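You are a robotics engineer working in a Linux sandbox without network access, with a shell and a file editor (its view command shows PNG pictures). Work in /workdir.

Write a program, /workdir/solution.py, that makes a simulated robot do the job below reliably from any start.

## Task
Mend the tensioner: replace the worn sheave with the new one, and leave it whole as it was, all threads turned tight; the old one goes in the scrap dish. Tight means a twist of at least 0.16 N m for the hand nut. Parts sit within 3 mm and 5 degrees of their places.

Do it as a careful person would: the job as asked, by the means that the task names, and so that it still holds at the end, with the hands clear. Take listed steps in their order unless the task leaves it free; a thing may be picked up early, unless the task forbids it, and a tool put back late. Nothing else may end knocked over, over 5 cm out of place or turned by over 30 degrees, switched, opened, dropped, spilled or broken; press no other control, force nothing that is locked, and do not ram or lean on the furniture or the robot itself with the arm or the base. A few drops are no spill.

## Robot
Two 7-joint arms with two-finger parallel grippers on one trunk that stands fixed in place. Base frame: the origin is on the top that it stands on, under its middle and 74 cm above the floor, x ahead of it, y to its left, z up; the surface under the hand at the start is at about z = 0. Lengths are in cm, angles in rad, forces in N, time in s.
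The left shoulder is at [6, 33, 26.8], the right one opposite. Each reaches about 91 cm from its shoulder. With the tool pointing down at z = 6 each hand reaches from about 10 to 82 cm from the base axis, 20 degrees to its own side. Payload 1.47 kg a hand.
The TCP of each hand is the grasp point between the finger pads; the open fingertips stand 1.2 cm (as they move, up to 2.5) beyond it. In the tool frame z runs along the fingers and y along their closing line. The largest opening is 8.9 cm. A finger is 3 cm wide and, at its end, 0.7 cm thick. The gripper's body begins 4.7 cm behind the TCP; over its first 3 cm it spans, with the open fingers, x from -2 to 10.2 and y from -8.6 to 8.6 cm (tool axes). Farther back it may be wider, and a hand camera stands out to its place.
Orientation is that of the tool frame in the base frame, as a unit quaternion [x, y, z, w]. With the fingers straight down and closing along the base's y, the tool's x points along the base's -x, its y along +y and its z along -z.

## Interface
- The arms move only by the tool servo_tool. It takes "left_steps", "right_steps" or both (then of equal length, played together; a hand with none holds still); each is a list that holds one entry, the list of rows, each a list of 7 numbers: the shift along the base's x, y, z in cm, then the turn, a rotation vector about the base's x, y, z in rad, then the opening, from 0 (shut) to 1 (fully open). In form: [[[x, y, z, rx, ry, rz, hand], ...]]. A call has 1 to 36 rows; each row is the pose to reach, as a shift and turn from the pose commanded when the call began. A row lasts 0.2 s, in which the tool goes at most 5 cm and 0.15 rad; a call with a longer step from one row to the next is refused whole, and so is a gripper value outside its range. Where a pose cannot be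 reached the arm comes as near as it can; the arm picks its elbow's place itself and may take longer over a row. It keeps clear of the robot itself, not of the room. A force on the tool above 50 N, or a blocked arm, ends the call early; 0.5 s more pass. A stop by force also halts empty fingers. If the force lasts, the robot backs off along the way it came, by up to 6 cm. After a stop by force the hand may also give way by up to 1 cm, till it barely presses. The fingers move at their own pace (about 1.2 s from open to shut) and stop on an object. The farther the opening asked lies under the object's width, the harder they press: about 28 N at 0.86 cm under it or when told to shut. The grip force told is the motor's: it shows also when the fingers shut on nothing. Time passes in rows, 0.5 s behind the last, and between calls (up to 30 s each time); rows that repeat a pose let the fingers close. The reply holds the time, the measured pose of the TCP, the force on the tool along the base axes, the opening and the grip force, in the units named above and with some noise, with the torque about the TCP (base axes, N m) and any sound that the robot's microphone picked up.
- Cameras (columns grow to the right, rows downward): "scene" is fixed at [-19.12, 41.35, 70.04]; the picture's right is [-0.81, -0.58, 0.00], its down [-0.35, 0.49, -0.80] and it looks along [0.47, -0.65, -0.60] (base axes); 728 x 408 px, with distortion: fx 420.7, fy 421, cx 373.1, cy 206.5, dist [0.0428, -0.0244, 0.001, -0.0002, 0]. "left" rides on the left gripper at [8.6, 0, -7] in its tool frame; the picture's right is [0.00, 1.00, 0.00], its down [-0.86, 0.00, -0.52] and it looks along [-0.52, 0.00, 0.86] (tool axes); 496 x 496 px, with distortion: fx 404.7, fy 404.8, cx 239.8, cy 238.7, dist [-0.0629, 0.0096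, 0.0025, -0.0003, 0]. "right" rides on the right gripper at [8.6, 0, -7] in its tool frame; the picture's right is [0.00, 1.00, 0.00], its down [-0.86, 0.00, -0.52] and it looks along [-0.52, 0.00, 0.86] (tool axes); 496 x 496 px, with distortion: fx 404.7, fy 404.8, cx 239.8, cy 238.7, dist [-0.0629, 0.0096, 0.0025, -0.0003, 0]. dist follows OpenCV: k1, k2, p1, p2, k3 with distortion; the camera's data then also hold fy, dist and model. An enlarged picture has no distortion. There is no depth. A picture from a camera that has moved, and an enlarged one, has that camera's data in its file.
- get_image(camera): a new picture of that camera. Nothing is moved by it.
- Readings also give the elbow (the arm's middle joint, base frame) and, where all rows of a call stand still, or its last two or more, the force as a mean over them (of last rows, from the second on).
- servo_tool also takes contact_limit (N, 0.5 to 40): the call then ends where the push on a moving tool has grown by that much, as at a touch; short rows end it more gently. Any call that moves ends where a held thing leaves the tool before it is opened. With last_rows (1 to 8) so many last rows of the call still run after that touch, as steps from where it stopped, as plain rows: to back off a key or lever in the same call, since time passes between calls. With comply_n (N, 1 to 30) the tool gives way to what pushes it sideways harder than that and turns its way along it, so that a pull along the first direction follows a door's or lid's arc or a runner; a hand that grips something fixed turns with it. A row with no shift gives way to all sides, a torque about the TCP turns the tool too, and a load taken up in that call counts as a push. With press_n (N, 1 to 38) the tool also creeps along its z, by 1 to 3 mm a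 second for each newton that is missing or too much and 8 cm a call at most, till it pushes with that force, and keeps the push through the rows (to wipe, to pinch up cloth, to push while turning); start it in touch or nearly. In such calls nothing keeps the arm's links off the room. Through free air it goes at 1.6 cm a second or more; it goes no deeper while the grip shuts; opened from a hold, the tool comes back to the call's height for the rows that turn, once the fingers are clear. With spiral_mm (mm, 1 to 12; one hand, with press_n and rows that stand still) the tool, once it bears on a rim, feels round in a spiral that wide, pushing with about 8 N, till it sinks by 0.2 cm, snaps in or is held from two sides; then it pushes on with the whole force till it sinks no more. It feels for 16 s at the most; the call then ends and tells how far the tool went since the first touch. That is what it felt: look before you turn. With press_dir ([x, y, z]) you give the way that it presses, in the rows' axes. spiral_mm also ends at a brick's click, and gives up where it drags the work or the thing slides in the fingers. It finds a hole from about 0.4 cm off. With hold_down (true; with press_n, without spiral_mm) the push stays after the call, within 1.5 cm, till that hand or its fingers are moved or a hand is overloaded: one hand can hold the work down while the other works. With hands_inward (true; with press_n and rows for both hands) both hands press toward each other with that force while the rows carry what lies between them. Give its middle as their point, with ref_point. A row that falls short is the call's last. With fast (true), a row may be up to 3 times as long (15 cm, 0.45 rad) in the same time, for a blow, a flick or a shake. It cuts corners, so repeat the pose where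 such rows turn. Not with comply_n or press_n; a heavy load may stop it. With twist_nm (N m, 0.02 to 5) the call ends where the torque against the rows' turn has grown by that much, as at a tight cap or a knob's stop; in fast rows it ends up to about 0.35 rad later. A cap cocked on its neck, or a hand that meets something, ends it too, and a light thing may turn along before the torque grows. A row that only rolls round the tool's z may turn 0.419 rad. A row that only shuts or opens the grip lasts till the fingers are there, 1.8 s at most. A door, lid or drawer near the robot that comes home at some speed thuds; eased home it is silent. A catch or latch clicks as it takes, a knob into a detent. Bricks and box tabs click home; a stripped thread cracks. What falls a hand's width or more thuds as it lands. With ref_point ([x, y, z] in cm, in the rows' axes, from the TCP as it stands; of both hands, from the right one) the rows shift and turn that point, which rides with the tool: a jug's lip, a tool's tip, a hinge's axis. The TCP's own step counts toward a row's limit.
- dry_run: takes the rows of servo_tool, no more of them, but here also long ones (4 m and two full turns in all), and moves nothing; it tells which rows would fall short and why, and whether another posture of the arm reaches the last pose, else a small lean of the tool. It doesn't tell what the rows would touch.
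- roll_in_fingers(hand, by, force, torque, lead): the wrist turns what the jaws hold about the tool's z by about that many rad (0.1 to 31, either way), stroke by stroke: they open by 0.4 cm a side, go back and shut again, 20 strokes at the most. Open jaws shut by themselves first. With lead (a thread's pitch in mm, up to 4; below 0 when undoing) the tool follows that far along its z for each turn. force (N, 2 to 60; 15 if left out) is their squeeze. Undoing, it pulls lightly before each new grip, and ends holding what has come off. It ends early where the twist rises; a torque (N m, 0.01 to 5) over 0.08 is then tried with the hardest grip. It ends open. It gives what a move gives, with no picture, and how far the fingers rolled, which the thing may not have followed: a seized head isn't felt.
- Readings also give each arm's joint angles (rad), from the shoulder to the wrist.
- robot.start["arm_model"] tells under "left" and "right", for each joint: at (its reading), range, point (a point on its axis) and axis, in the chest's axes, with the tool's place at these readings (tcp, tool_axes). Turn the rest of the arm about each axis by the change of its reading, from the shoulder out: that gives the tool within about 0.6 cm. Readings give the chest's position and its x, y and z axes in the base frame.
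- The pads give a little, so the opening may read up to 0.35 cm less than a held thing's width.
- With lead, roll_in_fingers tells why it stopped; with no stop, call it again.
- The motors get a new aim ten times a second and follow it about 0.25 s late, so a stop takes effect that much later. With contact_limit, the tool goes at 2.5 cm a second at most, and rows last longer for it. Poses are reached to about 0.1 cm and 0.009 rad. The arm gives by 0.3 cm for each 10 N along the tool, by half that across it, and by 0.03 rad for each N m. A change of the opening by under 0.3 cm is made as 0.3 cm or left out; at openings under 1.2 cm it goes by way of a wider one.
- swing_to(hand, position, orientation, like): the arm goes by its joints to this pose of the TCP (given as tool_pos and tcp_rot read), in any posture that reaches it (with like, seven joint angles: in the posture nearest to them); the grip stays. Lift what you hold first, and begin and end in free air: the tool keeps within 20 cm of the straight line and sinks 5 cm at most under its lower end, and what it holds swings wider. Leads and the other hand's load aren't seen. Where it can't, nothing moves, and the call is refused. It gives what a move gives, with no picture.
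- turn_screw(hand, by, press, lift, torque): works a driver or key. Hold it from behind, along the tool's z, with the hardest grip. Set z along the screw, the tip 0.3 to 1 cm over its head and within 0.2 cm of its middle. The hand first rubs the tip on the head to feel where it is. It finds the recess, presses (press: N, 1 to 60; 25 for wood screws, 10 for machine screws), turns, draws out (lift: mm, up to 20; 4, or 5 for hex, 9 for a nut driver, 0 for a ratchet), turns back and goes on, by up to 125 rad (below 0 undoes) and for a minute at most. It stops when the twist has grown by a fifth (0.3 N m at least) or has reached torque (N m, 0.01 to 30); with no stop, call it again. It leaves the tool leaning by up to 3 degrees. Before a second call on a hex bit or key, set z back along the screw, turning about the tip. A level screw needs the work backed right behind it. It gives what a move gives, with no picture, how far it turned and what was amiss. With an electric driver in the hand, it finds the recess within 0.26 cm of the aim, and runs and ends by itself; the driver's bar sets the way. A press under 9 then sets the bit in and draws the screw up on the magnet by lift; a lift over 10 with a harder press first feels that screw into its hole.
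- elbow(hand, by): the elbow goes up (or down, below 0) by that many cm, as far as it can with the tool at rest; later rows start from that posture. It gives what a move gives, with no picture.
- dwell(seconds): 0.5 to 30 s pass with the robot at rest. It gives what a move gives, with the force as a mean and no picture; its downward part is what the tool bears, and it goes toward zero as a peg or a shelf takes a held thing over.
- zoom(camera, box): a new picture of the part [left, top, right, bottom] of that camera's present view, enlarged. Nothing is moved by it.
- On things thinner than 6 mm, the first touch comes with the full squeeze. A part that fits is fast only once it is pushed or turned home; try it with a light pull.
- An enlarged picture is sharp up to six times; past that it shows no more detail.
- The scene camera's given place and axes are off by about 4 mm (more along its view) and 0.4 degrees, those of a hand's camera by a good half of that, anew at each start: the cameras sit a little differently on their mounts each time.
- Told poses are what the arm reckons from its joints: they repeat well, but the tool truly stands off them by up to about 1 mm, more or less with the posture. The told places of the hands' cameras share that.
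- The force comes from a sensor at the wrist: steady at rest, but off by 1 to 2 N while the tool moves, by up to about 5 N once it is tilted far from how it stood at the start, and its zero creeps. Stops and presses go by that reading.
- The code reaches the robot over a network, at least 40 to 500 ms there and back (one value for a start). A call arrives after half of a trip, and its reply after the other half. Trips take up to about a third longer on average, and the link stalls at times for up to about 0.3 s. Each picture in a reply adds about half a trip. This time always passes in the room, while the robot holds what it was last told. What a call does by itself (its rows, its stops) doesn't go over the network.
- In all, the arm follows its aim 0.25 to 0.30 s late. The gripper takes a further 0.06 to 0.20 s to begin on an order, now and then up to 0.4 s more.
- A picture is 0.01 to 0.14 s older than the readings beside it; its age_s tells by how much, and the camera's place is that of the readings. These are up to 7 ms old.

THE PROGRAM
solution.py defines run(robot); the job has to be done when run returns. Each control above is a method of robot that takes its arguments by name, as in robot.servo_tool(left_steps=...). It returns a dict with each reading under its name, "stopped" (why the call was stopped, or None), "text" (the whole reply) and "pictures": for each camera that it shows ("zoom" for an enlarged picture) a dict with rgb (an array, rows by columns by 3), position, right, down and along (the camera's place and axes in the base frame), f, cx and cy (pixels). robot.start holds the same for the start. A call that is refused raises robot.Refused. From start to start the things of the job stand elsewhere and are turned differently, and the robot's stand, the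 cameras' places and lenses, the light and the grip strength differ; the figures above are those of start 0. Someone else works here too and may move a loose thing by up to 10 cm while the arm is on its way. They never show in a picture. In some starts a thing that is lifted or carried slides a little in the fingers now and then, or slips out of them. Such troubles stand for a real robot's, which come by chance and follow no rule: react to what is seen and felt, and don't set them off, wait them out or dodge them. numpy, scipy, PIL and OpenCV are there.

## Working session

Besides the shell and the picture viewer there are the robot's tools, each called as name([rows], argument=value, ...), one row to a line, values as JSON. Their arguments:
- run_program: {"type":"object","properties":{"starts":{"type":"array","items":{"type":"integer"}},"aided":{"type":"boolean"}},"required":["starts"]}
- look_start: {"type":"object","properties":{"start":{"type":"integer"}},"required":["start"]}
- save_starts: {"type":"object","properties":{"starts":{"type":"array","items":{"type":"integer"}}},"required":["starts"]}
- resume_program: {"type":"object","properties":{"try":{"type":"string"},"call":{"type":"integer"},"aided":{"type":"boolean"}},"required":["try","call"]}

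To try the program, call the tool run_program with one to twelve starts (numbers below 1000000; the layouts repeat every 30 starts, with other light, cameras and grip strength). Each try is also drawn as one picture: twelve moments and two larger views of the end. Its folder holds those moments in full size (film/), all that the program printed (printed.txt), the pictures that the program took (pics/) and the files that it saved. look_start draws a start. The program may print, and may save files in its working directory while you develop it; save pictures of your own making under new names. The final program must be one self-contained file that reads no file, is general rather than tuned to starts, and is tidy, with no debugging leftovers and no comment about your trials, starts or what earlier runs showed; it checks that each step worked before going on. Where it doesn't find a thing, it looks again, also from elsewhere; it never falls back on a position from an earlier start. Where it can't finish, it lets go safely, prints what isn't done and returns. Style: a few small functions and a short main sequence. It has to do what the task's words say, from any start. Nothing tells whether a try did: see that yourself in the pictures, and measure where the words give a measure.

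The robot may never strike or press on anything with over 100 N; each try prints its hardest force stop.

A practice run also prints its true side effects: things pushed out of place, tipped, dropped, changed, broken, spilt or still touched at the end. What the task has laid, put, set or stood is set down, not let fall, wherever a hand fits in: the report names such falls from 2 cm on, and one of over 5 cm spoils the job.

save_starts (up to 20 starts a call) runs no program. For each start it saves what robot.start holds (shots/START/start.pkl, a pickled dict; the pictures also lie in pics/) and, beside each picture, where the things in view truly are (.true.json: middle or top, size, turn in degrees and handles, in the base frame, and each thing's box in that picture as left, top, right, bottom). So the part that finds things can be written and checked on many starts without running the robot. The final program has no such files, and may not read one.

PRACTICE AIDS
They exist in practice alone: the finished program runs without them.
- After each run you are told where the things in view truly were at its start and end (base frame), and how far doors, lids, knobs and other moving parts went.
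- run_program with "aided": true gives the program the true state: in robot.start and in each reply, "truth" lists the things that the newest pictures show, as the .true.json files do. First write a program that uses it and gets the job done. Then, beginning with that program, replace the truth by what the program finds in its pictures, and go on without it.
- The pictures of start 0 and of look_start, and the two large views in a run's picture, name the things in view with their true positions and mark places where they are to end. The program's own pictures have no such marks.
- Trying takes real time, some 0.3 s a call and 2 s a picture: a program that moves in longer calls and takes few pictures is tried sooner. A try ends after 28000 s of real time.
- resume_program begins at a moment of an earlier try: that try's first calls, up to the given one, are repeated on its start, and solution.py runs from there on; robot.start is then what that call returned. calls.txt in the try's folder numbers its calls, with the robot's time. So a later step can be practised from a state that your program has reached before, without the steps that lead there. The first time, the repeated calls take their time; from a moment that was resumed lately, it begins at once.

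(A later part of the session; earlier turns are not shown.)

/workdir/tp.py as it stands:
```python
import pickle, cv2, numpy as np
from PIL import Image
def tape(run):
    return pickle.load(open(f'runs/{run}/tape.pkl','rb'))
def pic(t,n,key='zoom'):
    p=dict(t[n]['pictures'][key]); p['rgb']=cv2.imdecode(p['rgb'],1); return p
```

```bash
cd /workdir && for s in 0 9 13 20 5 26; do echo == $s; grep -E 'TRUTH|INJECT|DONE|STUCK|RETRY|collar|tip nut|shut|laid|>>|flipped' runs/039_start$s/log.txt | sed -e 's/stopped in row.*as muc.*//' | cut -c1-120 | sed -n '7,140p' | awk '{printf "%s ; ", $0} /DONE/{print ""}' | sed -e 's/ [0-9]*s [0-9]*r\]/]/g' -e 's/  */ /g' | cut -c1-2600; echo; done
```

```text
== 0
[155] tip nut [54.01 21.03 0. ] [1.6] [3.47] ; [161] shut 3.36 [0.05 0.03 0.02] [-1.2 0.7 0.5] ; [167] laid [ 0.05 -0.09 -0.31] [ 0.3 -0.1 0. ] 3.36 ; [176] shut 3.31 [ 0.05 -0.04 0.3 ] [-2. 0.4 7.5] ; [181] laid [ 0.04 -0.06 -0.61] [0.3 0. 0.2] 3.31 ; [183] INJECT nut ; TRUTH hand nut [28.8, 2.3, 0.7] tilt 180 yaw 153.0 ; [237] shut 3.31 [-0.08 -0.1 -0.04] [ 0.8 -0.6 0.7] ; [244] laid [0.08 0.01 0.76] [-0.2 -0.1 0.4] 3.31 ; [250] collar -0.49 ; [250] tip nut [52.84 20.46 0. ] [1.6] [4.49] ; [256] shut 3.41 [-0.03 -0.02 -0. ] [-1.4 0.5 0.6] ; [261] laid [-0.02 -0.07 -0.29] [0.2 0. 0.2] 3.41 ; [270] >> stopped in row 1 (left hand): the held thing left the tool; the commanded pose is now the measured one ; [270] shut 2.21 [-0.04 0.04 0.34] [-0.9 0.2 0.8] ; [272] RETRY the fingers missed the nut [39.75 20.61 3.06] ; [322] shut 3.36 [-0.01 0.02 0.02] [-0.6 0.6 0.8] ; [328] laid [ 0. -0.01 0.41] [-0.2 0. 0.4] 3.36 ; [335] collar -0.49 ; [335] tip nut [55.55 22.17 0. ] [1.8] [5.01] ; [341] shut 3.36 [ 0.08 -0.06 -0.02] [-1.2 0.3 0.5] ; [347] laid [ 0.02 -0.01 -0.28] [0.1 0.4 0.4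] 3.36 ; [355] shut 3.36 [ 0.11 -0.04 0.31] [-1.4 0.5 8.7] ; [360] laid [-0.03 -0. -0.61] [0. 0.3 0.4] 3.36 ; [368] collar 0.45 ; [370] shut 3.36 [-0.02 0.05 -0.01] [-0.6 0.2 0.7] ; [376] laid [-0.01 0. -0. ] [-0.6 0.3 0.7] 3.36 ; TRUTH hand nut [54.0, 21.0, 0.7] tilt 0 yaw 94.0 ; [380] DONE nut ; 
[386] shut 3.36 [ 0.02 -0.02 0.02] [-1.1 0.5 0.6] ; [391] laid [-0.03 0.03 -0.33] [ 0. -0.2 0.1] 3.36 ; [393] INJECT nut ; TRUTH hand nut [38.9, 21.0, 1.7] tilt 90 yaw 149.0 ; [449] shut 3.31 [-0.02 -0.02 -0.03] [-1.6 0.8 0.6] ; [454] laid [-0.02 -0.03 -0.26] [-0.6 -0.1 0.5] 3.31 ; [459] collar -0.55 ; [459] tip nut [53.8 20.63 0. ] [1.6] [3.62] ; [465] shut 3.41 [-0.02 0. 0.04] [-1.7 0.7 0.7] ; [470] laid [-0.06 -0.08 -0.35] [ 0.1 -0.2 0.4] 3.41 ; [479] shut 3.29 [ 0.12 -0.03 0.32] [-1.6 0.5 7.3] ; [484] laid [ 0.05 0.02 -0.64] [0. 0.4 0.3] 3.29 ; [490] RETRY the nut isn't where it was [29.99 2.98 3.41] ; [540] shut 3.36 [-0.01 -0.02 0.02] [0. 0.4 0.5] ; [547] laid [ 0. -0.07 -0.31] [-0.1 0.1 0. ] 3.36 ; [564] collar -0.4 ; [564] tip nut [31.05 3.5 0. ] [2.] [2.02] ; [576] shut 3.41 [0.04 0.06 0.01] [-0.8 0.2 0.2] ; [581] laid [-0.02 -0.04 -0.3 ] [ 0. -0.1 0. ] 3.41 ; [589] shut 3.31 [0.02 0. 0.29] [-3.5 1.4 8. ] ; [594] laid [ 0.03 -0.03 -0.61] [0.1 0.3 0.6] 3.31 ; [602] collar 0.49 ; [604] shut 3.31 [ 0.05 -0. 0.06] [-0.5 -0.3 0.4] ; [610] laid [-0.01 -0.01 -0.03] [-0.7 -0.1 0.3] 3.31 ; TRUTH hand nut [53.9, 21.0, 0.7] tilt 0 yaw 10.0 ; [614] DONE nut ; 
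[622] shut 2.81 [ 0.03 0.07 -0.01] [-0.6 0. 0.2] ; [628] laid [0.07 0.02 0.31] [-1. -0.2 0.8] 2.81 ; [638] shut 3.36 [-0. -0.04 0.11] [-0.6 0.7 0.4] ; [643] laid [ 0.03 -0. -0.01] [-0.2 0.2 0.3] 3.36 ; [651] shut 2.16 [ 0.07 0. -0.02] [-0.4 0.5 0.3] ; [657] laid [ 0.01 -0.05 -0.02] [-0.1 -0.3 0.1] 2.16 ; [669] shut 2.16 [-0.02 -0.05 -0.04] [-0.2 -0.4 0.1] ; [679] laid [ 0.05 0. -0.09] [-0.1 -0.2 0.4] 2.16 ; [681] INJECT spacer ; TRUTH brass spacer [42.1, 37.2, 1.1] tilt 90 yaw 175.0 ; [736] shut 2.28 [-0.04 0.02 -0.01] [-0.1 -0.2 0.1] ; [743] laid [0.01 0.01 0.13] [-0.7 0. 0.5] 2.28 ; [751] shut 2.21 [0.04 0.03 0.05] [0.2 0.1 0.1] ; [757] laid [ 0.07 -0.05 -0.01] [-0.3 -0.2 0.2] 2.21 ; TRUTH brass spacer [43.5, 29.9, 0.5] tilt 0 yaw 163.0 ; [761] DONE spacer ; 

== 9
[162] tip nut [58.53 18.05 0. ] [0.8] [1.47] ; [168] shut 3.37 [ 0.05 0.02 -0.05] [ 0.3 -0.2 0.2] ; [178] laid [ 0.04 0.04 -0.28] [ 0. -0.1 0.7] 3.37 ; [187] shut 3.37 [ 0.02 -0.06 0.31] [-0.8 0.2 6.5] ; [192] laid [ 0.05 -0.03 -0.64] [ 0.2 -0.2 -0.2] 3.37 None ; [192] INJECT failed there is nothing to lay it on ; [196] laid [-0.02 -0.08 -0.6 ] [ 0.2 -0.2 -0.2] 3.37 None ; [196] RETRY there is nothing to lay it on [40.48 7.42 0.01] ; [201] laid [ 0.01 -0.01 -0.65] [ 0.4 -0.2 0.1] 3.37 None ; [201] RETRY there is nothing to lay it on [37.51 -3.01 -0.04] ; [205] laid [-0.01 0.01 -0.65] [ 0.2 -0.1 0.3] 3.37 None ; [205] RETRY there is nothing to lay it on [ 34.49 -10.49 -0.04] ; [210] laid [ 0.01 -0.04 -0.65] [ 0.1 -0.2 0.8] 3.37 ; [219] collar -0.31 ; [219] tip nut [38.25 16.34 0. ] [-1.] [3.23] ; [228] shut 3.37 [ 0.02 0.01 -0. ] [0. 0. 0.8] ; [236] laid [-0.01 0.06 -0.31] [0.2 0. 0.6] 3.37 ; [244] shut 3.37 [ 0.14 -0.06 0.31] [-0.6 -0.6 6.9] ; [253] laid [ 0.04 0. -0.63] [ 0.1 -0.1 0.2] 3.37 None ; [253] RETRY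 there is nothing to lay it on [37.54 15. -0.02] ; [259] laid [-0. 0.06 -0.66] [ 0. -0.2 0.7] 3.37 ; [267] collar 0.65 ; [269] shut 3.32 [ 0.05 0.02 -0.07] [ 0.3 -0.2 0.4] ; [274] laid [-0.07 0.02 0.01] [ 0.3 -0.1 0.7] 3.32 ; TRUTH hand nut [58.5, 17.9, 0.7] tilt 0 yaw -60.0 ; [278] DONE nut ; 
[284] shut 3.41 [-0.05 -0.01 -0.04] [ 0.2 -0.1 0.6] ; [290] laid [ 0.02 -0.02 -0.29] [0.2 0.2 0.7] 3.41 ; [292] INJECT nut ; TRUTH hand nut [58.0, 23.0, 0.7] tilt 0 yaw -50.0 ; [342] collar 0.62 ; [344] shut 3.37 [-0.01 -0.09 -0.02] [ 0. -0.3 0.4] ; [347] laid [-0.04 -0.04 -0.01] [ 0.2 -0.2 0.7] 3.37 ; TRUTH hand nut [58.5, 17.9, 0.7] tilt 0 yaw -54.0 ; [351] DONE nut ; 
[358] shut 2.79 [-0.01 -0. -0.04] [ 0.4 -0.2 0.5] ; [363] laid [0.05 0.04 0.34] [-0.1 0. 0.8] 2.79 ; [370] shut 3.41 [-0. -0.05 -0.02] [-1. -0.9 0.7] ; [375] laid [0.05 0.03 0.03] [-0.5 0.2 1. ] 3.41 ; [383] shut 2.2 [-0. -0. 0.09] [-1. -0.8 0.2] ; [388] laid [ 0. -0.02 0.02] [0.1 0.2 0.6] 2.2 ; [399] shut 2.16 [ 0.08 -0.04 0.08] [ 0.2 -0.3 0.7] ; [408] laid [-0. -0.03 -0.23] [ 0.3 -0.1 0.9] 2.16 ; [410] INJECT spacer ; TRUTH brass spacer [32.0, 3.9, 1.1] tilt 90 yaw -39.0 ; [465] shut 2.24 [-0.03 0.03 -0.05] [ 0.2 -0.1 0.5] ; [473] laid [0.02 0.07 0.36] [ 0.7 -0.1 0.6] 2.2 ; [488] shut 2.2 [-0.03 -0.01 0.05] [ 0.4 -0.1 0.7] ; [501] laid [ 0.07 -0.02 0. ] [ 0.6 -0.3 0.7] 2.2 ; TRUTH brass spacer [31.6, 8.9, 0.5] tilt 0 yaw -163.0 ; [505] DONE spacer ; 

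== 13
[158] tip nut [44.98 25.52 0. ] [0.6] [4.71] ; [162] shut 3.33 [ 0.01 -0.06 0.09] [0.7 0.3 0.5] ; [167] laid [-0.03 0.02 -0.33] [ 0.6 -0.3 0.9] 3.33 ; [179] shut 3.33 [0.09 0. 0.28] [-0.5 0.1 6.2] ; [185] laid [-0.01 0.02 -0.52] [ 0.3 -0.2 0.7] 3.33 ; [187] INJECT nut ; TRUTH hand nut [39.1, 7.0, 0.7] tilt 180 yaw 78.0 ; [238] collar -0.48 ; [238] tip nut [39.27 7.07 0. ] [1.8] [1.07] ; [243] shut 3.33 [0.06 0.02 0.05] [-0.1 -0.2 0.6] ; [249] laid [ 0.03 -0.09 -0.29] [ 0.2 -0.1 0.7] 3.33 ; [257] shut 3.33 [ 0.1 -0.06 0.3 ] [-0.4 -1. 6.3] ; [262] laid [-0.05 -0.04 -0.55] [ 0.3 -0.5 0.5] 3.33 ; [271] collar 0.56 ; [273] shut 3.4 [ 0.06 -0. 0.01] [ 0.3 -0.1 0.3] ; [278] laid [ 0.01 0.04 -0. ] [-0.2 -0.3 0.7] 3.4 ; TRUTH hand nut [55.5, 34.5, 0.7] tilt 0 yaw -159.0 ; [282] DONE nut ; 
[290] shut 3.4 [ 0.02 -0. -0. ] [-0.1 -0.5 0.2] ; [298] laid [ 0.02 0.06 -0.22] [ 0. -0.5 0.5] 3.4 ; [300] INJECT nut ; TRUTH hand nut [53.4, 24.6, 1.7] tilt 90 yaw -45.0 ; [349] shut 2.2 [ 0.05 -0. 0.06] [-0.5 -1.7 1.3] ; [351] RETRY the fingers missed the nut [53.5 25.02 3.04] ; [399] shut 3.33 [-0.06 0.02 -0. ] [ 1.6 -1. 1.7] ; [404] laid [ 0. 0.02 -0.22] [-0.3 -0.6 0.3] 3.33 ; [410] collar -0.46 ; [410] tip nut [40.13 7.41 0. ] [1.8] [1.36] ; [415] shut 3.33 [0.03 0.03 0.04] [ 0.1 -0.2 -0.1] ; [421] laid [-0.05 -0.06 -0.28] [ 0. -0.5 0.2] 3.33 ; [433] shut 3.33 [-0.01 0.05 0.32] [-2.9 1.1 7.4] ; [438] laid [-0. -0.04 -0.56] [-0.3 -0.2 -0.1] 3.33 ; [447] collar 0.5 ; [449] shut 3.35 [-0.05 -0.04 0.01] [ 0. -0.4 0. ] ; [454] laid [ 0.09 -0.03 -0.01] [-0.3 -0.2 0.4] 3.35 ; TRUTH hand nut [55.7, 34.5, 0.7] tilt 0 yaw 6.0 ; [458] DONE nut ; 
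[466] shut 2.8 [-0.06 0.01 -0.02] [ 0.1 -0.3 0. ] ; [471] laid [-0.04 -0.04 0.3 ] [-0.2 0. 0.1] 2.8 ; [479] shut 3.4 [-0. -0.01 0.02] [1.3 1.4 0.3] ; [485] laid [-0.03 -0.06 0. ] [ 0.3 -0.7 0. ] 3.4 ; [494] shut 2.2 [0.02 0.01 0.09] [ 0.1 -0.6 0. ] ; [499] laid [ 0.02 -0.03 -0.05] [ 0.6 -0.4 0.1] 2.2 ; [507] shut 2.2 [-0.05 0.01 0.07] [ 0.2 -0.2 -0.1] ; [513] laid [ 0.02 -0.02 -0.14] [ 0.4 -0.4 0.1] 2.2 ; [515] INJECT spacer ; TRUTH brass spacer [40.1, 8.6, 0.5] tilt 180 yaw -81.0 ; [569] shut 2.2 [-0.07 -0.06 0.03] [ 0.2 -0.5 0.2] ; [571] laid [-0.01 -0.02 -0.02] [-0.3 -0.5 0.4] 2.2 ; TRUTH brass spacer [40.6, 7.5, 0.5] tilt 180 yaw -88.0 ; [575] DONE spacer ; 

== 20
[172] collar 0.56 ; [174] shut 3.31 [-0.05 -0.02 -0.01] [ 0. -0.1 0.4] ; [177] laid [ 0.03 -0.05 -0.28] [ 0.9 -0.3 2.2] 3.31 stopped in row 26 (right hand): the force on the tool cha ; [182] tip nut [29.34 25.06 0. ] [-2.] [3.19] ; [186] shut 3.4 [ 0.01 -0.11 0.01] [ 0.9 -0.2 2.4] ; [192] laid [ 0.04 -0.08 -0.27] [-1. 1.2 -0.7] 3.4 stopped in row 27 (right hand): the force on the tool chan ; [199] shut 3.31 [0.08 0. 0.32] [-0.4 -0.3 5.3] ; [204] laid [-0.02 0.01 -0.6 ] [-0.7 0.8 -0.2] 3.31 stopped in row 27 (right hand): the force on the tool cha ; [206] INJECT nut ; TRUTH hand nut [39.6, 13.2, 0.7] tilt 180 yaw 4.0 ; [260] shut 3.36 [-0.01 -0.04 -0.03] [-0.5 0.2 0. ] ; [266] laid [-0.05 -0. 0.81] [ 0.3 -0.2 0.6] 3.36 stopped in row 19 (right hand): the force on the tool ch ; [272] collar -0.28 ; [272] tip nut [32.32 19.1 0. ] [-2.2] [-1.64] ; [274] shut 3.4 [0.02 0.04 0.05] [ 0.1 -0.2 0.6] ; [278] laid [ 0.01 0.05 -0.12] [ 1.2 -0.6 1.9] 3.4 stopped in row 26 (right hand): the force on the tool cha ; [285] collar -0.29 ; [285] tip nut [29.3 25.29 0. ] [-2.] [3.36] ; [289] shut 3.31 [-0.03 -0.02 -0.03] [ 1.1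 -0.2 2.2] ; [294] laid [-0.01 -0.01 -0.25] [-1.1 1. -0.6] 3.31 stopped in row 26 (right hand): the force on the tool ch ; [301] shut 3.31 [0.06 0.03 0.31] [-1.9 -2. 6.3] ; [306] laid [ 0. 0.1 -0.6] [-0.8 0.3 0.1] 3.31 stopped in row 27 (right hand): the force on the tool chang ; [314] collar 0.61 ; [316] shut 3.4 [-0.02 -0.02 0. ] [0. 0. 0.6] ; [320] laid [ 0.01 -0.03 -0. ] [-0.2 -0.3 1.1] 3.4 stopped in row 25 (right hand): the force on the tool cha ; TRUTH hand nut [33.1, 17.9, 0.7] tilt 0 yaw 97.0 ; [324] DONE nut ; 
[326] collar 0.55 ; [328] shut 3.36 [0.01 0.01 0.03] [-0.2 -0.2 1.6] ; [331] laid [-0.02 -0. -0.29] [ 0.9 -0.1 2.2] 3.36 stopped in row 27 (right hand): the force on the tool ch ; [340] shut 3.4 [ 0.01 -0.04 -0.07] [ 1. -0.3 2. ] ; [346] laid [-0.07 0.09 -0.2 ] [-1.3 0.9 -0.2] 3.4 stopped in row 27 (right hand): the force on the tool cha ; [348] INJECT nut ; TRUTH hand nut [50.5, 10.2, 1.7] tilt 90 yaw 55.0 ; [408] shut 3.2 [ 0. -0.02 0.01] [ 0.2 -0.6 1.6] ; [413] laid [ 0.03 -0.06 -0.25] [-0.4 -0.1 0.3] 3.2 ; [419] collar 0.49 ; [421] shut 3.36 [-0.04 -0.02 -0.08] [-0.5 -0.2 0.3] ; [424] laid [ 0.05 0.02 -0.02] [-0.4 -0.1 0.6] 3.36 ; [440] collar 0.6 ; [442] shut 3.4 [ 0.04 0.02 -0.03] [ 0.2 -0.1 0.4] ; [445] laid [0.06 0. 0.01] [-0.2 -0.2 0.7] 3.4 stopped in row 25 (right hand): the force on the tool change ; TRUTH hand nut [33.1, 18.0, 0.7] tilt 0 yaw 104.0 ; [449] DONE nut ; 
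[457] shut 2.81 [ 0.02 -0.03 0.03] [0. 0.7 0.5] ; [463] laid [ 0.02 -0.04 0.4 ] [-0.1 -0.2 0.6] 2.81 stopped in row 22 (right hand): the force on the tool ch ; [470] shut 3.36 [-0.01 0.01 0.02] [ 0.9 1.7 -0.6] ; [475] laid [-0.01 0.05 0.05] [-0.5 1.2 -1. ] 3.36 stopped in row 24 (right hand): the force on the tool ch ; [483] shut 2.16 [0.02 0.09 0.03] [-1.5 0.5 -0.7] ; [488] laid [-0.04 0.01 -0.01] [-0.3 0.6 -0.8] 2.16 stopped in row 24 (right hand): the force on the tool ch ; [500] shut 2.21 [-0.05 -0.09 -0.09] [-0.9 0.7 -0.7] ; [510] laid [ 0.01 -0.01 -0. ] [-0.7 1.1 -0.9] 2.21 stopped in row 25 (right hand): the force on the tool c ; [512] INJECT spacer ; TRUTH brass spacer [55.0, 9.0, 0.5] tilt 0 yaw 108.0 ; [567] shut 2.16 [ 0. 0.03 -0.05] [-0.5 1.6 -1.4] ; [584] laid [0.04 0.02 0.68] [0. 0.2 0.6] 2.16 stopped in row 20 (right hand): the force on the tool changed ; [595] shut 2.16 [ 0.06 -0.04 0.01] [-0.5 1. -0.9] ; [601] laid [ 0.03 -0.02 -0. ] [0.1 0.1 1.3] 2.16 stopped in row 24 (right hand): the force on the tool chan ; TRUTH brass spacer [33.1, -58.5, 0.5] tilt 0 yaw -93.0 ; [605] DONE spacer ; 

== 5
[162] tip nut [49.53 22.5 0. ] [0.4] [1.63] ; [168] shut 3.33 [-0.01 -0. 0.06] [0.2 0.2 0.6] ; [176] laid [ 0.01 0.04 -0.33] [-0.1 0.1 0.7] 3.33 ; [185] shut 3.33 [ 0.12 -0.09 0.29] [1. 0.4 6.4] ; [191] laid [ 0. -0. -0.54] [ 0.1 -0.1 0.5] 3.33 ; [193] INJECT nut ; TRUTH hand nut [46.3, 13.5, 0.7] tilt 180 yaw 84.0 ; [245] shut 3.36 [-0.04 0.02 0.06] [-0.1 -0.2 0.5] ; [250] laid [-0.04 -0.05 0.78] [ 0. -0.1 0.3] 3.36 ; [256] collar -0.35 ; [256] tip nut [38.63 4.26 0. ] [2.] [2.84] ; [265] shut 3.4 [-0.01 -0.02 0.05] [-0.3 0.4 0.5] ; [275] laid [ 0.03 -0.02 -0.3 ] [-0.3 0.3 0.1] 3.4 ; [283] shut 3.33 [-0.02 -0.05 0.28] [-1.5 0.6 7.2] ; [289] laid [-0. -0.03 -0.53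] [-0.1 0.1 0.5] 3.33 ; [297] collar 0.59 ; [299] shut 3.4 [-0.01 -0.03 0.04] [-0.2 -0.1 0.2] ; [304] laid [ 0.05 -0.01 0. ] [-0.3 0.1 0.1] 3.4 ; TRUTH hand nut [39.0, 3.0, 0.7] tilt 0 yaw 128.0 ; [308] DONE nut ; 
[317] shut 3.4 [ 0.01 -0.02 -0. ] [-0.1 0.2 0.2] ; [328] laid [-0.07 -0.03 -0.26] [-0.4 0.1 0.3] 3.4 ; [330] INJECT nut ; TRUTH hand nut [38.2, 1.4, 0.7] tilt 0 yaw -39.0 ; [381] shut 3.36 [-0.01 -0.01 0.06] [-0.4 0.1 0.3] ; [390] laid [ 0.03 0.07 -0.31] [-0.5 0.1 0.1] 3.36 ; [398] collar 0.63 ; [400] shut 3.33 [ 0.03 -0.03 0.03] [-0.2 0.1 0.1] ; [404] laid [ 0.01 -0.09 0.01] [-0.4 0.1 -0.1] 3.33 ; TRUTH hand nut [38.9, 2.9, 0.7] tilt 0 yaw -63.0 ; [408] DONE nut ; 
[415] shut 2.79 [-0.01 -0.1 -0.03] [-1.9 0.3 0. ] ; [420] laid [ 0.07 -0.04 0.44] [-0.2 0. 0.4] 2.79 ; [427] shut 3.4 [-0.01 -0.02 0.02] [-2.1 -1.9 0.1] ; [432] laid [ 0.03 0.02 -0. ] [-0.2 0. 0.2] 3.4 ; [440] shut 2.2 [-0.03 0.06 -0.02] [-0.4 -0.2 -0.4] ; [446] laid [ 0. -0.03 -0.01] [-0.5 -0.2 0.1] 2.2 ; [458] shut 2.2 [ 0.1 0.05 -0.01] [-0.4 -0.5 0. ] ; [468] laid [ 0.04 -0.02 -0.09] [-0.8 -0.7 0.2] 2.17 ; [470] INJECT spacer ; TRUTH brass spacer [34.9, -11.6, 0.5] tilt 0 yaw -67.0 ; [528] shut 2.2 [ 0.02 -0.01 0.08] [-0.4 0.2 0.1] ; [531] >> stopped in row 5 (right hand): the held thing left the tool; the commanded pose is now the measured one ; [531] RETRY the spacer slipped out of the fingers [34.2 -0.08 3.68] ; [579] shut 2.17 [ 0.01 -0. 0.06] [-0.5 0.5 0.1] ; [584] laid [ 0.04 -0.02 -0.12] [-0.7 0.3 0.4] 2.17 stopped in row 25 (right hand): the force on the tool c ; [602] shut 2.2 [-0.01 -0.03 0.04] [-0.6 0.2 0.6] ; [610] laid [-0.02 -0.02 -0.02] [-0.4 0.2 -0.1] 2.2 stopped in row 25 (right hand): the force on the tool ch ; [615] >> the right upper arm leant on something, up to 79 N | hardest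 press of base, trunk or arm so far: 78 N | stops ; [615] RETRY the right arm was stopped on its way [34.98 33.06 42.54] ; [616] >> hardest press of base, trunk or arm so far: 78 N | stops so far: 1 ; [617] >> hardest press of base, trunk or arm so far: 78 N | stops so far: 1 ; [618] >> hardest press of base, trunk or arm so far: 78 N | stops so far: 1 ; [619] >> hardest press of base, trunk or arm so far: 78 N | stops so far: 1 ; [620] >> hardest press of base, trunk or arm so far: 78 N | stops so far: 1 ; [621] >> hardest press of base, trunk or arm so far: 78 N | stops so far: 1 ; [622] >> hardest press of base, trunk or arm so far: 78 N | stops so far: 1 ; [623] >> hardest press of base, trunk or arm so far: 78 N | stops so far: 1 ; [624] >> hardest press of base, trunk or arm so far: 78 N | stops so far: 1 ; [626] >> hardest press of base, trunk or arm so far: 78 N | stops so far: 1 ; [627] >> hardest press of base, trunk or arm so far: 78 N | stops so far: 1 ; [627] shut 2.17 [-0. -0.01 -0.01] [-0.4 -0.4 0.2] ; [628] >> hardest press of base, trunk or arm so far: 78 N | stops so far: 1 ; [629] >> hardest press of base, trunk or arm so far: 78 N | stops so far: 1 ; [629] laid [ 0.08 0.04 -0.01] [-0.6 -0.4 0.4] 2.17 ; [630] >> hardest press of base, trunk or arm so far: 78 N | stops so far: 1 ; [631] >> hardest press of base, trunk or arm so far: 78 N | stops so far: 1 ; TRUTH brass spacer [37.5, -2.9, 0.5] tilt 0 yaw 156.0 ; [633] DONE spacer ; 

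== 26
[156] tip nut [27.07 1.5 0. ] [1.4] [3.25] ; [161] shut 3.37 [-0. 0.01 -0.01] [-0.1 0. 0.3] ; [165] laid [-0.04 0. -0.3 ] [0.3 0. 0.7] 3.37 ; [174] shut 3.32 [0.09 0.03 0.31] [-1.9 2.6 7.8] ; [180] laid [ 0.01 -0.06 -0.62] [ 0.3 -0.3 0.4] 3.32 ; [182] INJECT nut ; TRUTH hand nut [28.8, 3.5, 0.7] tilt 180 yaw 133.0 ; [235] shut 3.37 [-0.04 -0.03 0. ] [-0.7 -0.9 1.3] ; [240] laid [ 0.01 -0.04 -0.33] [-0.1 0. 0.5] 3.37 ; [249] collar -0.36 ; [249] tip nut [31.45 5.26 0. ] [1.2] [5.06] ; [254] shut 3.41 [ 0.06 -0.05 -0. ] [-0.2 0. 0. ] ; [259] laid [-0.02 -0.01 -0.31] [ 0.2 -0.2 0.4] 3.37 ; [268] shut 3.37 [ 0.08 -0.12 0.32] [-1.1 -0.2 7. ] ; [274] laid [ 0.06 -0.02 -0.64] [0.3 0. 0.3] 3.37 ; [283] collar 0.59 ; [285] shut 3.41 [ 0.01 -0. -0.05] [-0.1 -0.4 0.3] ; [290] laid [ 0.03 -0.02 -0.01] [0. 0. 0.1] 3.41 ; TRUTH hand nut [51.1, 12.0, 0.7] tilt 0 yaw 102.0 ; [294] DONE nut ; 
[299] shut 3.41 [-0. 0.01 0.13] [0. 0. 0.] ; [305] laid [ 0.02 -0.03 -0.43] [ 0.1 -0.1 0.4] 3.41 ; [307] INJECT nut ; TRUTH hand nut [44.5, 12.6, 1.7] tilt 90 yaw 116.0 ; [361] shut 2.24 [ 0.05 -0.01 0.07] [ 1.7 -0.1 1.8] ; [363] RETRY the fingers missed the nut [44.51 12.51 2.95] ; [414] shut 2.16 [0.01 0.01 0.05] [-0.1 0.2 0.3] ; [416] RETRY the fingers missed the nut [42.6 12.81 2.94] ; [466] shut 2.24 [ 0.03 -0.03 0.05] [-0.8 -0.3 2.7] ; [468] RETRY the fingers missed the nut [44.49 12.53 2.95] ; [519] shut 2.24 [-0.02 0.01 0.05] [-0.1 0.4 0.6] ; [521] RETRY the fingers missed the nut [42.52 12.71 2.99] ; [571] shut 2.16 [ 0. -0.04 0.09] [-1. -0.4 3. ] ; [573] RETRY the fingers missed the nut [44.45 12.57 2.98] ; [624] shut 2.29 [-0.02 0.05 0.04] [-0.3 1.3 2.8] ; [626] RETRY the fingers missed the nut [42.83 12.57 2.94] ; [676] shut 2.16 [-0.01 -0.01 0.07] [ 0.2 -0.1 0.2] ; [678] RETRY the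 fingers missed the nut [44.55 12.5 2.97] ; [729] shut 2.2 [ 0.03 -0.02 0.04] [-0.1 -0.3 2.6] ; [731] RETRY the fingers missed the nut [42.84 12.49 2.92] ; [781] shut 2.2 [-0.03 0.02 0.06] [1. 0.1 1.3] ; [783] RETRY the fingers missed the nut [45.01 11.98 2.95] ; [834] shut 3.41 [0.05 0. 0.08] [ 0. -0.6 0.8] ; [840] laid [ 0.03 -0.05 -0.43] [0. 0. 1.] 3.41 ; [849] collar -0.36 ; [849] tip nut [29.94 3.7 0. ] [1.2] [3.37] ; [854] shut 3.32 [0.07 0.02 0.09] [0.1 0.1 0.3] ; [859] laid [ 0.05 0.07 -0.4 ] [ 0.2 -0.1 0.8] 3.32 ; [868] shut 3.37 [-0.02 -0.07 0.29] [-0.4 -0.8 6.2] ; [874] laid [ 0.01 0.04 -0.6 ] [0.3 0. 1. ] 3.37 ; [883] collar 0.6 ; [885] shut 3.32 [-0.03 0.08 -0.04] [ 0.1 -0.1 0.7] ; [890] laid [ 0.02 -0.07 -0.01] [-0.1 0. 1. ] 3.32 ; TRUTH hand nut [51.1, 11.9, 0.7] tilt 0 yaw 91.0 ; [894] DONE nut ; 
[901] shut 2.79 [ 0.04 -0.08 0.04] [ 0.2 -0.2 0.9] ; [906] laid [-0. 0.01 0.3 ] [0.1 0. 1. ] 2.79 ; [913] shut 3.37 [-0.02 -0.02 -0.02] [ 0. -0.4 0.8] ; [918] laid [ 0.02 -0.01 0.05] [-0.1 -0.2 0.8] 3.37 ; [926] shut 2.2 [ 0.03 -0.07 0.09] [ 0.2 -0.3 0.9] ; [931] laid [0.07 0. 0.02] [0.1 0. 0.7] 2.2 ; [939] shut 2.16 [0.02 0.01 0.03] [0.2 0.3 0.7] ; [945] laid [ 0.07 -0.03 -0.18] [ 0.4 -0.2 1. ] 2.16 ; [947] INJECT spacer ; TRUTH brass spacer [47.7, 22.2, 0.5] tilt 180 yaw -49.0 ; [999] shut 2.2 [-0.05 -0.08 -0.01] [0.2 0. 1.1] ; [1002] laid [ 0.05 -0.08 -0.01] [0. 0. 1.2] 2.2 ; TRUTH brass spacer [43.6, 14.9, 0.5] tilt 180 yaw -57.0 ; [1006] DONE spacer ; 
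```

```bash
cd /workdir && awk -F'[][ ]' '$2>=575 && $2<=633' runs/039_start5/log.txt | grep -v 'hardest press of base, trunk or arm so far: 78 N | stops so far: 1$' | cut -c1-260; python3 - <<'EOF'
from tp import tape
import numpy as np
np.set_printoptions(precision=2,suppress=True,linewidth=200)
t=tape('039_start5')
for n in range(603,626):
    r=t[n]; print(n,r['_name'],np.array(r['right_tool_pos']),np.array(r['right_joint angles']),np.array(r['right_elbow']), np.array(r['left_tool_pos']))
print(t[615]['text'])
EOF
```

```text
[575 1071s 2335r] measure spacer [33.47 -2.17 -0.6   0.  ] 0.62 off [-0.53 -0.67 -0.6 ]
[575 1071s 2335r] measure spacer [35.19 -0.76  1.12  0.  ] 0.49 off [1.19 0.74 0.12]
[577 1077s 2348r] felt [33.54 -2.14  0.02] [-0.8  0.6  0.6]
[578 1078s 2350r] grasp [-0.02 -0.01 -0.02] [-0.6  0.6 -0.1] None
[579 1079s 2353r] shut 2.17 [ 0.01 -0.    0.06] [-0.5  0.5  0.1]
[580 1082s 2359r] spot spacer [33.  6.  0.] -0.6 1.22 1.22
[580 1082s 2359r] travel right [33.    6.    3.51] -0.6 0.17 [4 4 4 4 4 4 4] [0.68 0.44 0.14 1.99 0.02 1.17 0.16]
[584 1092s 2387r] laid [ 0.04 -0.02 -0.12] [-0.7  0.3  0.4] 2.17 stopped in row 25 (right hand): the force on the tool changed by as mu
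[586 1095s 2394r] travel right [33.04  5.98  3.35] 2.2 0.62 [18 18 18 18 18 18 18 18 18 18 18 18 18 18 18 18 18 18 18 18 18 18 18 18] [ 0.92  0.23  0.07  2.35 -0.28  0.44  0.86]
[594 1108s 2415r] measure spacer [35.34  6.76 -0.72  0.  ] 0.71 off [ 2.3   0.77 -0.72]
[594 1108s 2415r] travel right [35.14  6.72  3.35] 0.8 0.62 [18 18 18 18 18 18 18 18 18 18 18 18 18] [ 0.53  0.61  0.29  1.75  0.26  1.27 -2.5 ]
[600 1118s 2431r] measure spacer [35.24  6.77 -0.56  0.  ] 0.84 off [ 0.1   0.05 -0.56]
[601 1122s 2436r] grasp [-0.01 -0.02 -0.01] [0.1 0.2 0.2] None
[602 1123s 2439r] shut 2.2 [-0.01 -0.03  0.04] [-0.6  0.2  0.6]
[602 1123s 2439r] spot spacer [37.5 -4.5  0. ] -0.8 3.17 3.17
[602 1123s 2439r] travel right [37.5  -4.5   3.49] -0.8 0.62 [ 3  3  5  9 14 17 20 20 20 18 15 12  9  5  3  3] [ 0.5   0.36  0.35  2.32  1.35  0.37 -2.19]
[610 1141s 2483r] laid [-0.02 -0.02 -0.02] [-0.4  0.2 -0.1] 2.2 stopped in row 25 (right hand): the force on the tool changed by as mu
[612 1144s 2488r] travel right [ 35.  -33.   42.5] 0.0 0.0 [29 29 29 29 29 29 29 29 29 29 30 30 30 30 31 31 31 31 33 34 36 38 39 41 42] [ 0.67  0.09  0.19  2.57 -1.44  0.5   2.23]
[615]   >> the right upper arm leant on something, up to 79 N | hardest press of base, trunk or arm so far: 78 N | stops so far: 1 | stopped in row 4 (right hand): the arm was blocked (upper arm on something outside); the commanded pose is now the measured one
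[615 1153s 2502r] RETRY the right arm was stopped on its way [34.98 33.06 42.54]
[616 1154s 2504r] suits left [37.48 -4.52  0.  ] 3.47 3.15
[616 1154s 2504r] travel right [ 35.  -33.   42.5] 0.0 0.0 [31 32 34 35 37 38 40 41 42] [ 0.71 -0.58 -0.23  2.31 -0.27  1.2   0.6 ]
[619 1159s 2510r] travel left [37.48 -4.52  3.35] -1.0 0.62 [44 41 39 36 33 31 28 26 23 21 18 18 18 18 18 18 18] [ 0.49 -0.56 -0.29  1.84 -0.15  1.83  0.2 ]
[625 1171s 2532r] measure spacer [37.55 -4.58 -0.21  0.  ] 0.81 off [ 0.07 -0.06 -0.21]
[626 1175s 2539r] grasp [ 0.01 -0.   -0.02] [-0.5 -0.6  0.1] None
[627 1177s 2544r] shut 2.17 [-0.   -0.01 -0.01] [-0.4 -0.4  0.2]
[627 1177s 2544r] spot spacer [37.5 -3.   0. ] -0.94 1.9 1.9
[629 1184s 2563r] laid [ 0.08  0.04 -0.01] [-0.6 -0.4  0.4] 2.17 stopped in row 25 (left hand): the force on the tool changed by as muc
[633 1187s 2573r] DONE spacer
603 servo_tool [37.58  8.13 12.29] [ 0.59  0.14  0.35  2.37  1.23  0.22 -1.61] [ 12.4  -26.51  55.2 ] [34.98 33.05 45.04]
604 servo_tool [39.99  6.93 22.93] [ 0.48 -0.13  0.4   2.44  0.27  0.2  -0.25] [  6.   -30.72  56.5 ] [34.98 33.04 45.04]
605 servo_tool [40.12  2.28 15.42] [-0.39 -0.1   1.15  2.51 -0.95  0.15  1.28] [  7.11 -28.28  56.21] [34.98 33.05 45.05]
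606 swing_to [40.12  2.26 15.42] [ 0.11 -0.04  0.65  2.49 -1.08  0.2   1.37] [  8.5  -29.51  56.3 ] [34.98 33.05 45.04]
607 swing_to [40.14  2.28 15.37] [ 0.48 -0.04  0.28  2.49 -1.11  0.21  1.4 ] [  8.9  -29.81  56.3 ] [34.98 33.05 45.04]
608 servo_tool [37.01 -4.54  6.45] [ 0.53  0.08  0.33  2.57 -1.41  0.51  2.2 ] [ 11.39 -27.91  55.58] [34.98 33.05 45.04]
609 servo_tool [37.16 -4.42  6.41] [ 0.53  0.08  0.33  2.57 -1.43  0.51  2.22] [ 11.49 -27.78  55.6 ] [34.98 33.05 45.04]
610 servo_tool [37.05 -4.5   3.09] [ 0.67  0.2   0.18  2.53 -1.59  0.51  2.38] [ 13.79 -25.6   54.48] [34.98 33.05 45.04]
611 servo_tool [37.05 -4.5   3.08] [ 0.67  0.2   0.18  2.53 -1.59  0.51  2.38] [ 13.79 -25.6   54.48] [34.98 33.05 45.04]
612 servo_tool [37.02 -4.47  6.11] [ 0.67  0.09  0.19  2.57 -1.44  0.5   2.23] [ 11.49 -27.38  55.49] [34.98 33.05 45.04]
613 servo_tool [ 40.14 -10.15  31.9 ] [ 0.82 -0.5  -0.07  2.38 -0.44  0.97  1.  ] [ -0.11 -40.11  55.02] [34.98 33.05 45.04]
614 servo_tool [ 40.86 -17.07  33.15] [ 0.82 -0.56 -0.24  2.32 -0.34  1.13  0.75] [ -0.71 -42.11  54.29] [34.98 33.05 45.04]
615 servo_tool [ 40.59 -20.44  33.45] [ 0.71 -0.58 -0.23  2.31 -0.27  1.2   0.6 ] [ -1.99 -41.61  54.2 ] [34.98 33.05 45.05]
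616 servo_tool [ 40.59 -20.44  33.46] [ 0.72 -0.58 -0.23  2.31 -0.27  1.2   0.6 ] [ -1.99 -41.61  54.2 ] [34.98 33.05 46.05]
617 servo_tool [ 38.68 -27.38  39.23] [ 0.68 -0.51 -0.36  2.01 -0.17  1.62  0.37] [ -0.6 -40.7  54.8] [34.98 33.03 46.03]
618 servo_tool [ 35.01 -32.95  45.01] [ 0.67 -0.61 -0.38  1.88 -0.22  1.82  0.28] [ -2.78 -42.39  53.6 ] [34.98 33.04 46.03]
619 servo_tool [ 34.95 -33.02  45.1 ] [ 0.66 -0.6  -0.38  1.87 -0.22  1.83  0.29] [ -2.69 -42.21  53.7 ] [34.98 33.04 46.03]
620 servo_tool [ 34.96 -33.02  45.1 ] [ 0.66 -0.6  -0.38  1.87 -0.22  1.83  0.29] [ -2.69 -42.21  53.7 ] [43.07 24.51 33.74]
621 servo_tool [ 34.96 -33.02  45.1 ] [ 0.66 -0.6  -0.38  1.87 -0.22  1.83  0.29] [ -2.69 -42.21  53.7 ] [44.7   8.17 21.46]
622 swing_to [ 34.97 -33.02  45.1 ] [ 0.66 -0.6  -0.38  1.87 -0.22  1.83  0.29] [ -2.6  -42.2   53.81] [44.71  8.17 21.49]
623 servo_tool [ 34.96 -33.02  45.1 ] [ 0.66 -0.6  -0.38  1.87 -0.22  1.83  0.29] [ -2.7 -42.2  53.7] [37.61 -4.11 21.42]
624 servo_tool [ 34.96 -33.02  45.1 ] [ 0.66 -0.6  -0.38  1.87 -0.22  1.83  0.29] [ -2.7 -42.2  53.7] [37.57 -4.08  6.27]Traceback (most recent call last):
  File "<stdin>", line 6, in <module>
KeyError: 'right_tool_pos'
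```

View /workdir/runs/039_start5/film.png

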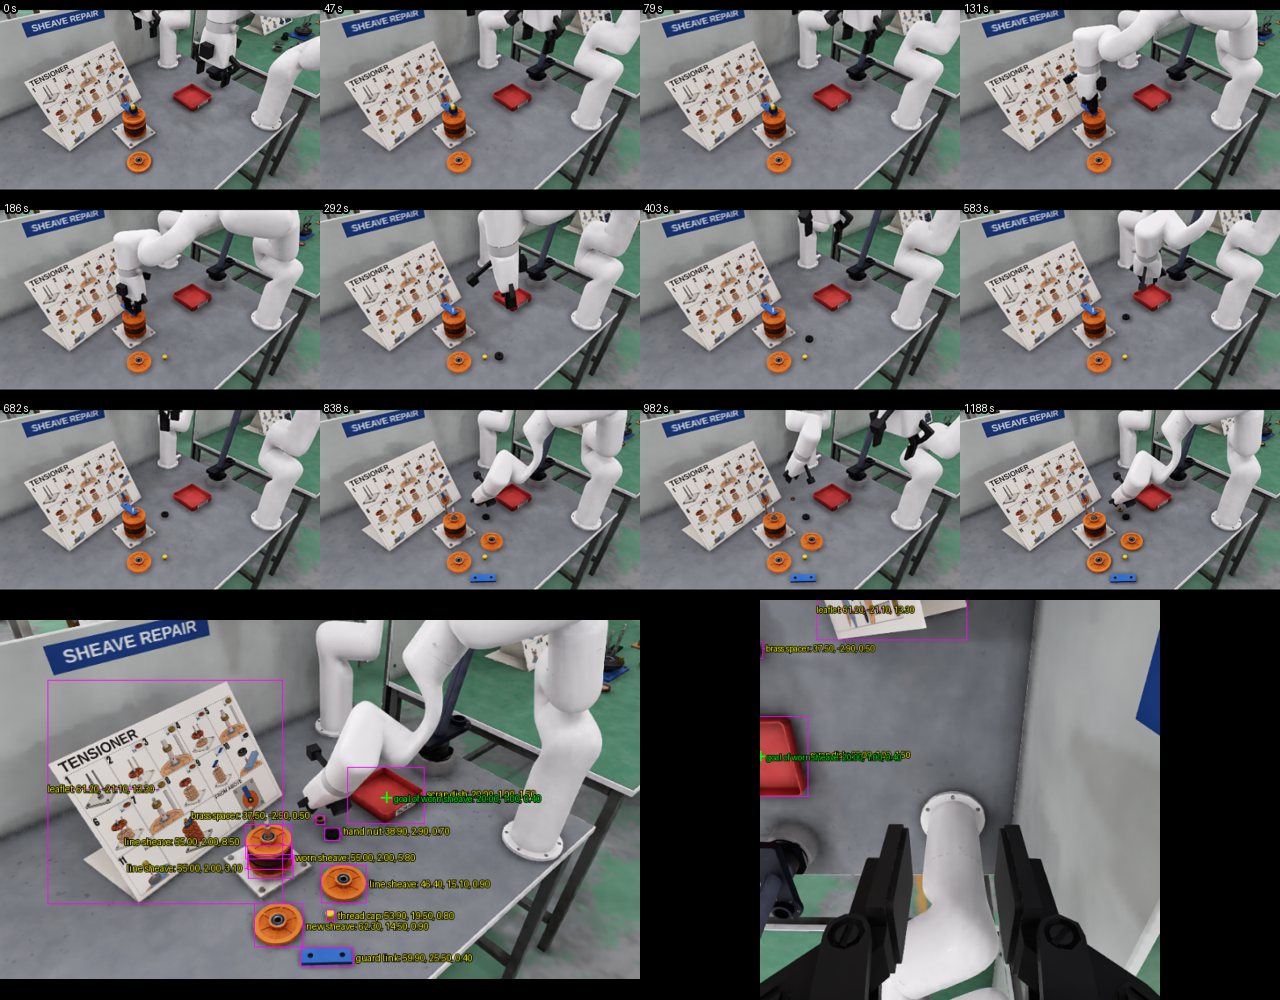

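```bash
cd /workdir && python3 - <<'EOF'
from tp import tape
import numpy as np, glob, os
np.set_printoptions(precision=2,suppress=True,linewidth=200)
for f in sorted(glob.glob('runs/0[23]*/tape.pkl')):
    name=f.split('/')[1]; s=int(name.split('start')[1])
    if s%30 not in (3,5,9,15,19,22,25): continue
    t=tape(name); R=[(n,r) for n,r in enumerate(t) if 'right_elbow' in r]
    E=np.array([r['right_elbow'] for n,r in R]); i=E[:,1].argmin(); n,r=R[i]
    early=E[:60,1].min()
    print(name,'start',np.array(t[0]['right_tool_pos']).round(),'elbow0',np.array(t[0]['right_elbow']).round(),'early',early,'min',E[i],'call',n,np.array(r['right_tool_pos']).round(),np.array(r['right_joint angles'])[:4], 'end',E[-1], 'leant' if any('leant' in r.get('text','') for r in t) else '')
EOF
grep -l "leant" runs/*/log.txt
```

```text
021_start5 start [ 38. -11.  37.] elbow0 [  5. -38.  56.] early -39.01 min [ -3.81 -39.01  54.3 ] call 61 [ 35. -33.  45.] [ 0.43 -0.56 -0.25  1.89] end [ -3.83 -38.78  54.3 ] 
024_start15 start [38. -9. 42.] elbow0 [  5. -34.  57.] early -34.39 min [  5.19 -34.39  56.51] call 0 [38. -9. 42.] [ 0.75 -0.23 -0.1   1.74] end [  5.2  -32.5   56.61] 
024_start19 start [ 37. -14.  43.] elbow0 [  4. -39.  56.] early -38.71 min [  4.49 -38.71  56.  ] call 0 [ 37. -14.  43.] [ 1.01 -0.36 -0.34  1.8 ] end [  3.01 -35.09  56.3 ] 
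026_start33 start [ 39. -54.  38.] elbow0 [  5. -29.  56.] early -34.0 min [ -4.91 -42.52  52.89] call 279 [ 37. -20.  21.] [ 0.56 -0.66 -0.44  2.76] end [ -4.49 -30.91  54.6 ] 
026_start35 start [ 37. -13.  44.] elbow0 [  5. -38.  56.] early -38.72 min [ -3.91 -38.72  54.28] call 37 [ 35. -33.  45.] [ 0.41 -0.56 -0.24  1.89] end [ -3.7  -38.38  54.38] 
027_start5 start [ 38. -11.  37.] elbow0 [  5. -38.  56.] early -38.89 min [ -3.82 -38.89  54.3 ] call 37 [ 35. -33.  45.] [ 0.42 -0.56 -0.26  1.89] end [ -3.67 -38.59  54.39] 
028_start63 start [ 42. -49.  40.] elbow0 [  6. -28.  56.] early -34.2 min [  3.71 -44.32  54.19] call 201 [ 42. -25.  12.] [ 0.96 -0.45 -1.07  2.82] end [ -2.99 -27.7   54.68] 
030_start99 start [ 35. -18.  36.] elbow0 [ -1. -40.  55.] early -40.3 min [ -1.19 -40.3   54.7 ] call 0 [ 35. -18.  36.] [ 0.71 -0.53 -0.17  2.14] end [ -4.2  -30.89  54.69] 
031_start19 start [ 37. -14.  43.] elbow0 [  4. -39.  56.] early -38.71 min [  4.49 -38.71  56.  ] call 0 [ 37. -14.  43.] [ 1.01 -0.36 -0.34  1.8 ] end [ -3.9  -38.    54.38] 
031_start3 start [ 36. -39.  36.] elbow0 [ -1. -19.  52.] early -39.0 min [ 12.81 -53.7   47.12] call 147 [ 37. -19.  19.] [ 1.68 -0.9  -1.06  2.47] end [ 20.3  -40.49  51.8 ] 
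031_start5 start [ 38. -11.  37.] elbow0 [  5. -38.  56.] early -38.78 min [ -3.79 -38.78  54.29] call 64 [ 35. -33.  45.] [ 0.42 -0.56 -0.25  1.89] end [ 15.6  -22.91  53.11] 
032_start5 start [ 38. -11.  37.] elbow0 [  5. -38.  56.] early -38.79 min [ -3.7  -38.79  54.29] call 64 [ 35. -33.  45.] [ 0.43 -0.56 -0.26  1.88] end [ -3.81 -38.79  54.3 ] 
033_start5 start [ 38. -11.  37.] elbow0 [  5. -38.  56.] early -38.79 min [ -3.79 -38.81  54.31] call 248 [ 35. -33.  45.] [ 0.42 -0.56 -0.25  1.88] end [ -3.8  -38.7   54.29] 
036_start19 start [ 37. -14.  43.] elbow0 [  4. -39.  56.] early -38.71 min [  4.49 -38.71  56.  ] call 0 [ 37. -14.  43.] [ 1.01 -0.36 -0.34  1.8 ] end [ -3.91 -38.    54.42] 
036_start3 start [ 36. -39.  36.] elbow0 [ -1. -19.  52.] early -38.91 min [ 12.72 -53.61  47.2 ] call 147 [ 37. -19.  19.] [ 1.67 -0.89 -1.06  2.47] end [  2.22 -34.5   56.3 ] 
036_start5 start [ 38. -11.  37.] elbow0 [  5. -38.  56.] early -38.69 min [ -3.69 -38.71  54.3 ] call 108 [ 35. -33.  45.] [ 0.41 -0.56 -0.25  1.88] end [ -3.79 -38.5   54.39] 
037_start123 start [ 33. -39.  41.] elbow0 [ -2. -20.  52.] early -44.7 min [ 25.59 -45.89  45.11] call 276 [ 63. -60.   4.] [-0.57  0.73 -0.05  1.64] end [ -2.5 -27.3  54.8] 
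037_start125 start [ 38. -11.  41.] elbow0 [  5. -37.  56.] early -38.72 min [ -3.81 -38.72  54.39] call 69 [ 35. -33.  45.] [ 0.41 -0.56 -0.24  1.88] end [ -3.8 -38.5  54.4] 
037_start139 start [ 38. -10.  41.] elbow0 [  5. -35.  57.] early -37.71 min [ -4.1  -37.71  54.38] call 62 [ 35. -33.  45.] [ 0.34 -0.56 -0.2   1.89] end [ -3.89 -37.5   54.49] 
038_start9 start [ 34. -19.  40.] elbow0 [ -0. -41.  55.] early -40.92 min [ -0.41 -40.92  54.82] call 0 [ 34. -19.  40.] [ 0.78 -0.52 -0.21  2.03] end [ -3.51 -39.3   54.3 ] 
039_start5 start [ 38. -11.  37.] elbow0 [  5. -38.  56.] early -38.9 min [ -2.78 -42.39  53.6 ] call 618 [ 35. -33.  45.] [ 0.67 -0.61 -0.38  1.88] end [ -2.7  -42.2   53.81] leant
039_start9 start [ 34. -19.  40.] elbow0 [ -0. -41.  55.] early -40.92 min [ -0.41 -40.92  54.82] call 0 [ 34. -19.  40.] [ 0.78 -0.52 -0.21  2.03] end [ -3.48 -39.5   54.19] 
runs/027_start2/log.txt
runs/038_start13/log.txt
runs/039_start5/log.txt
```

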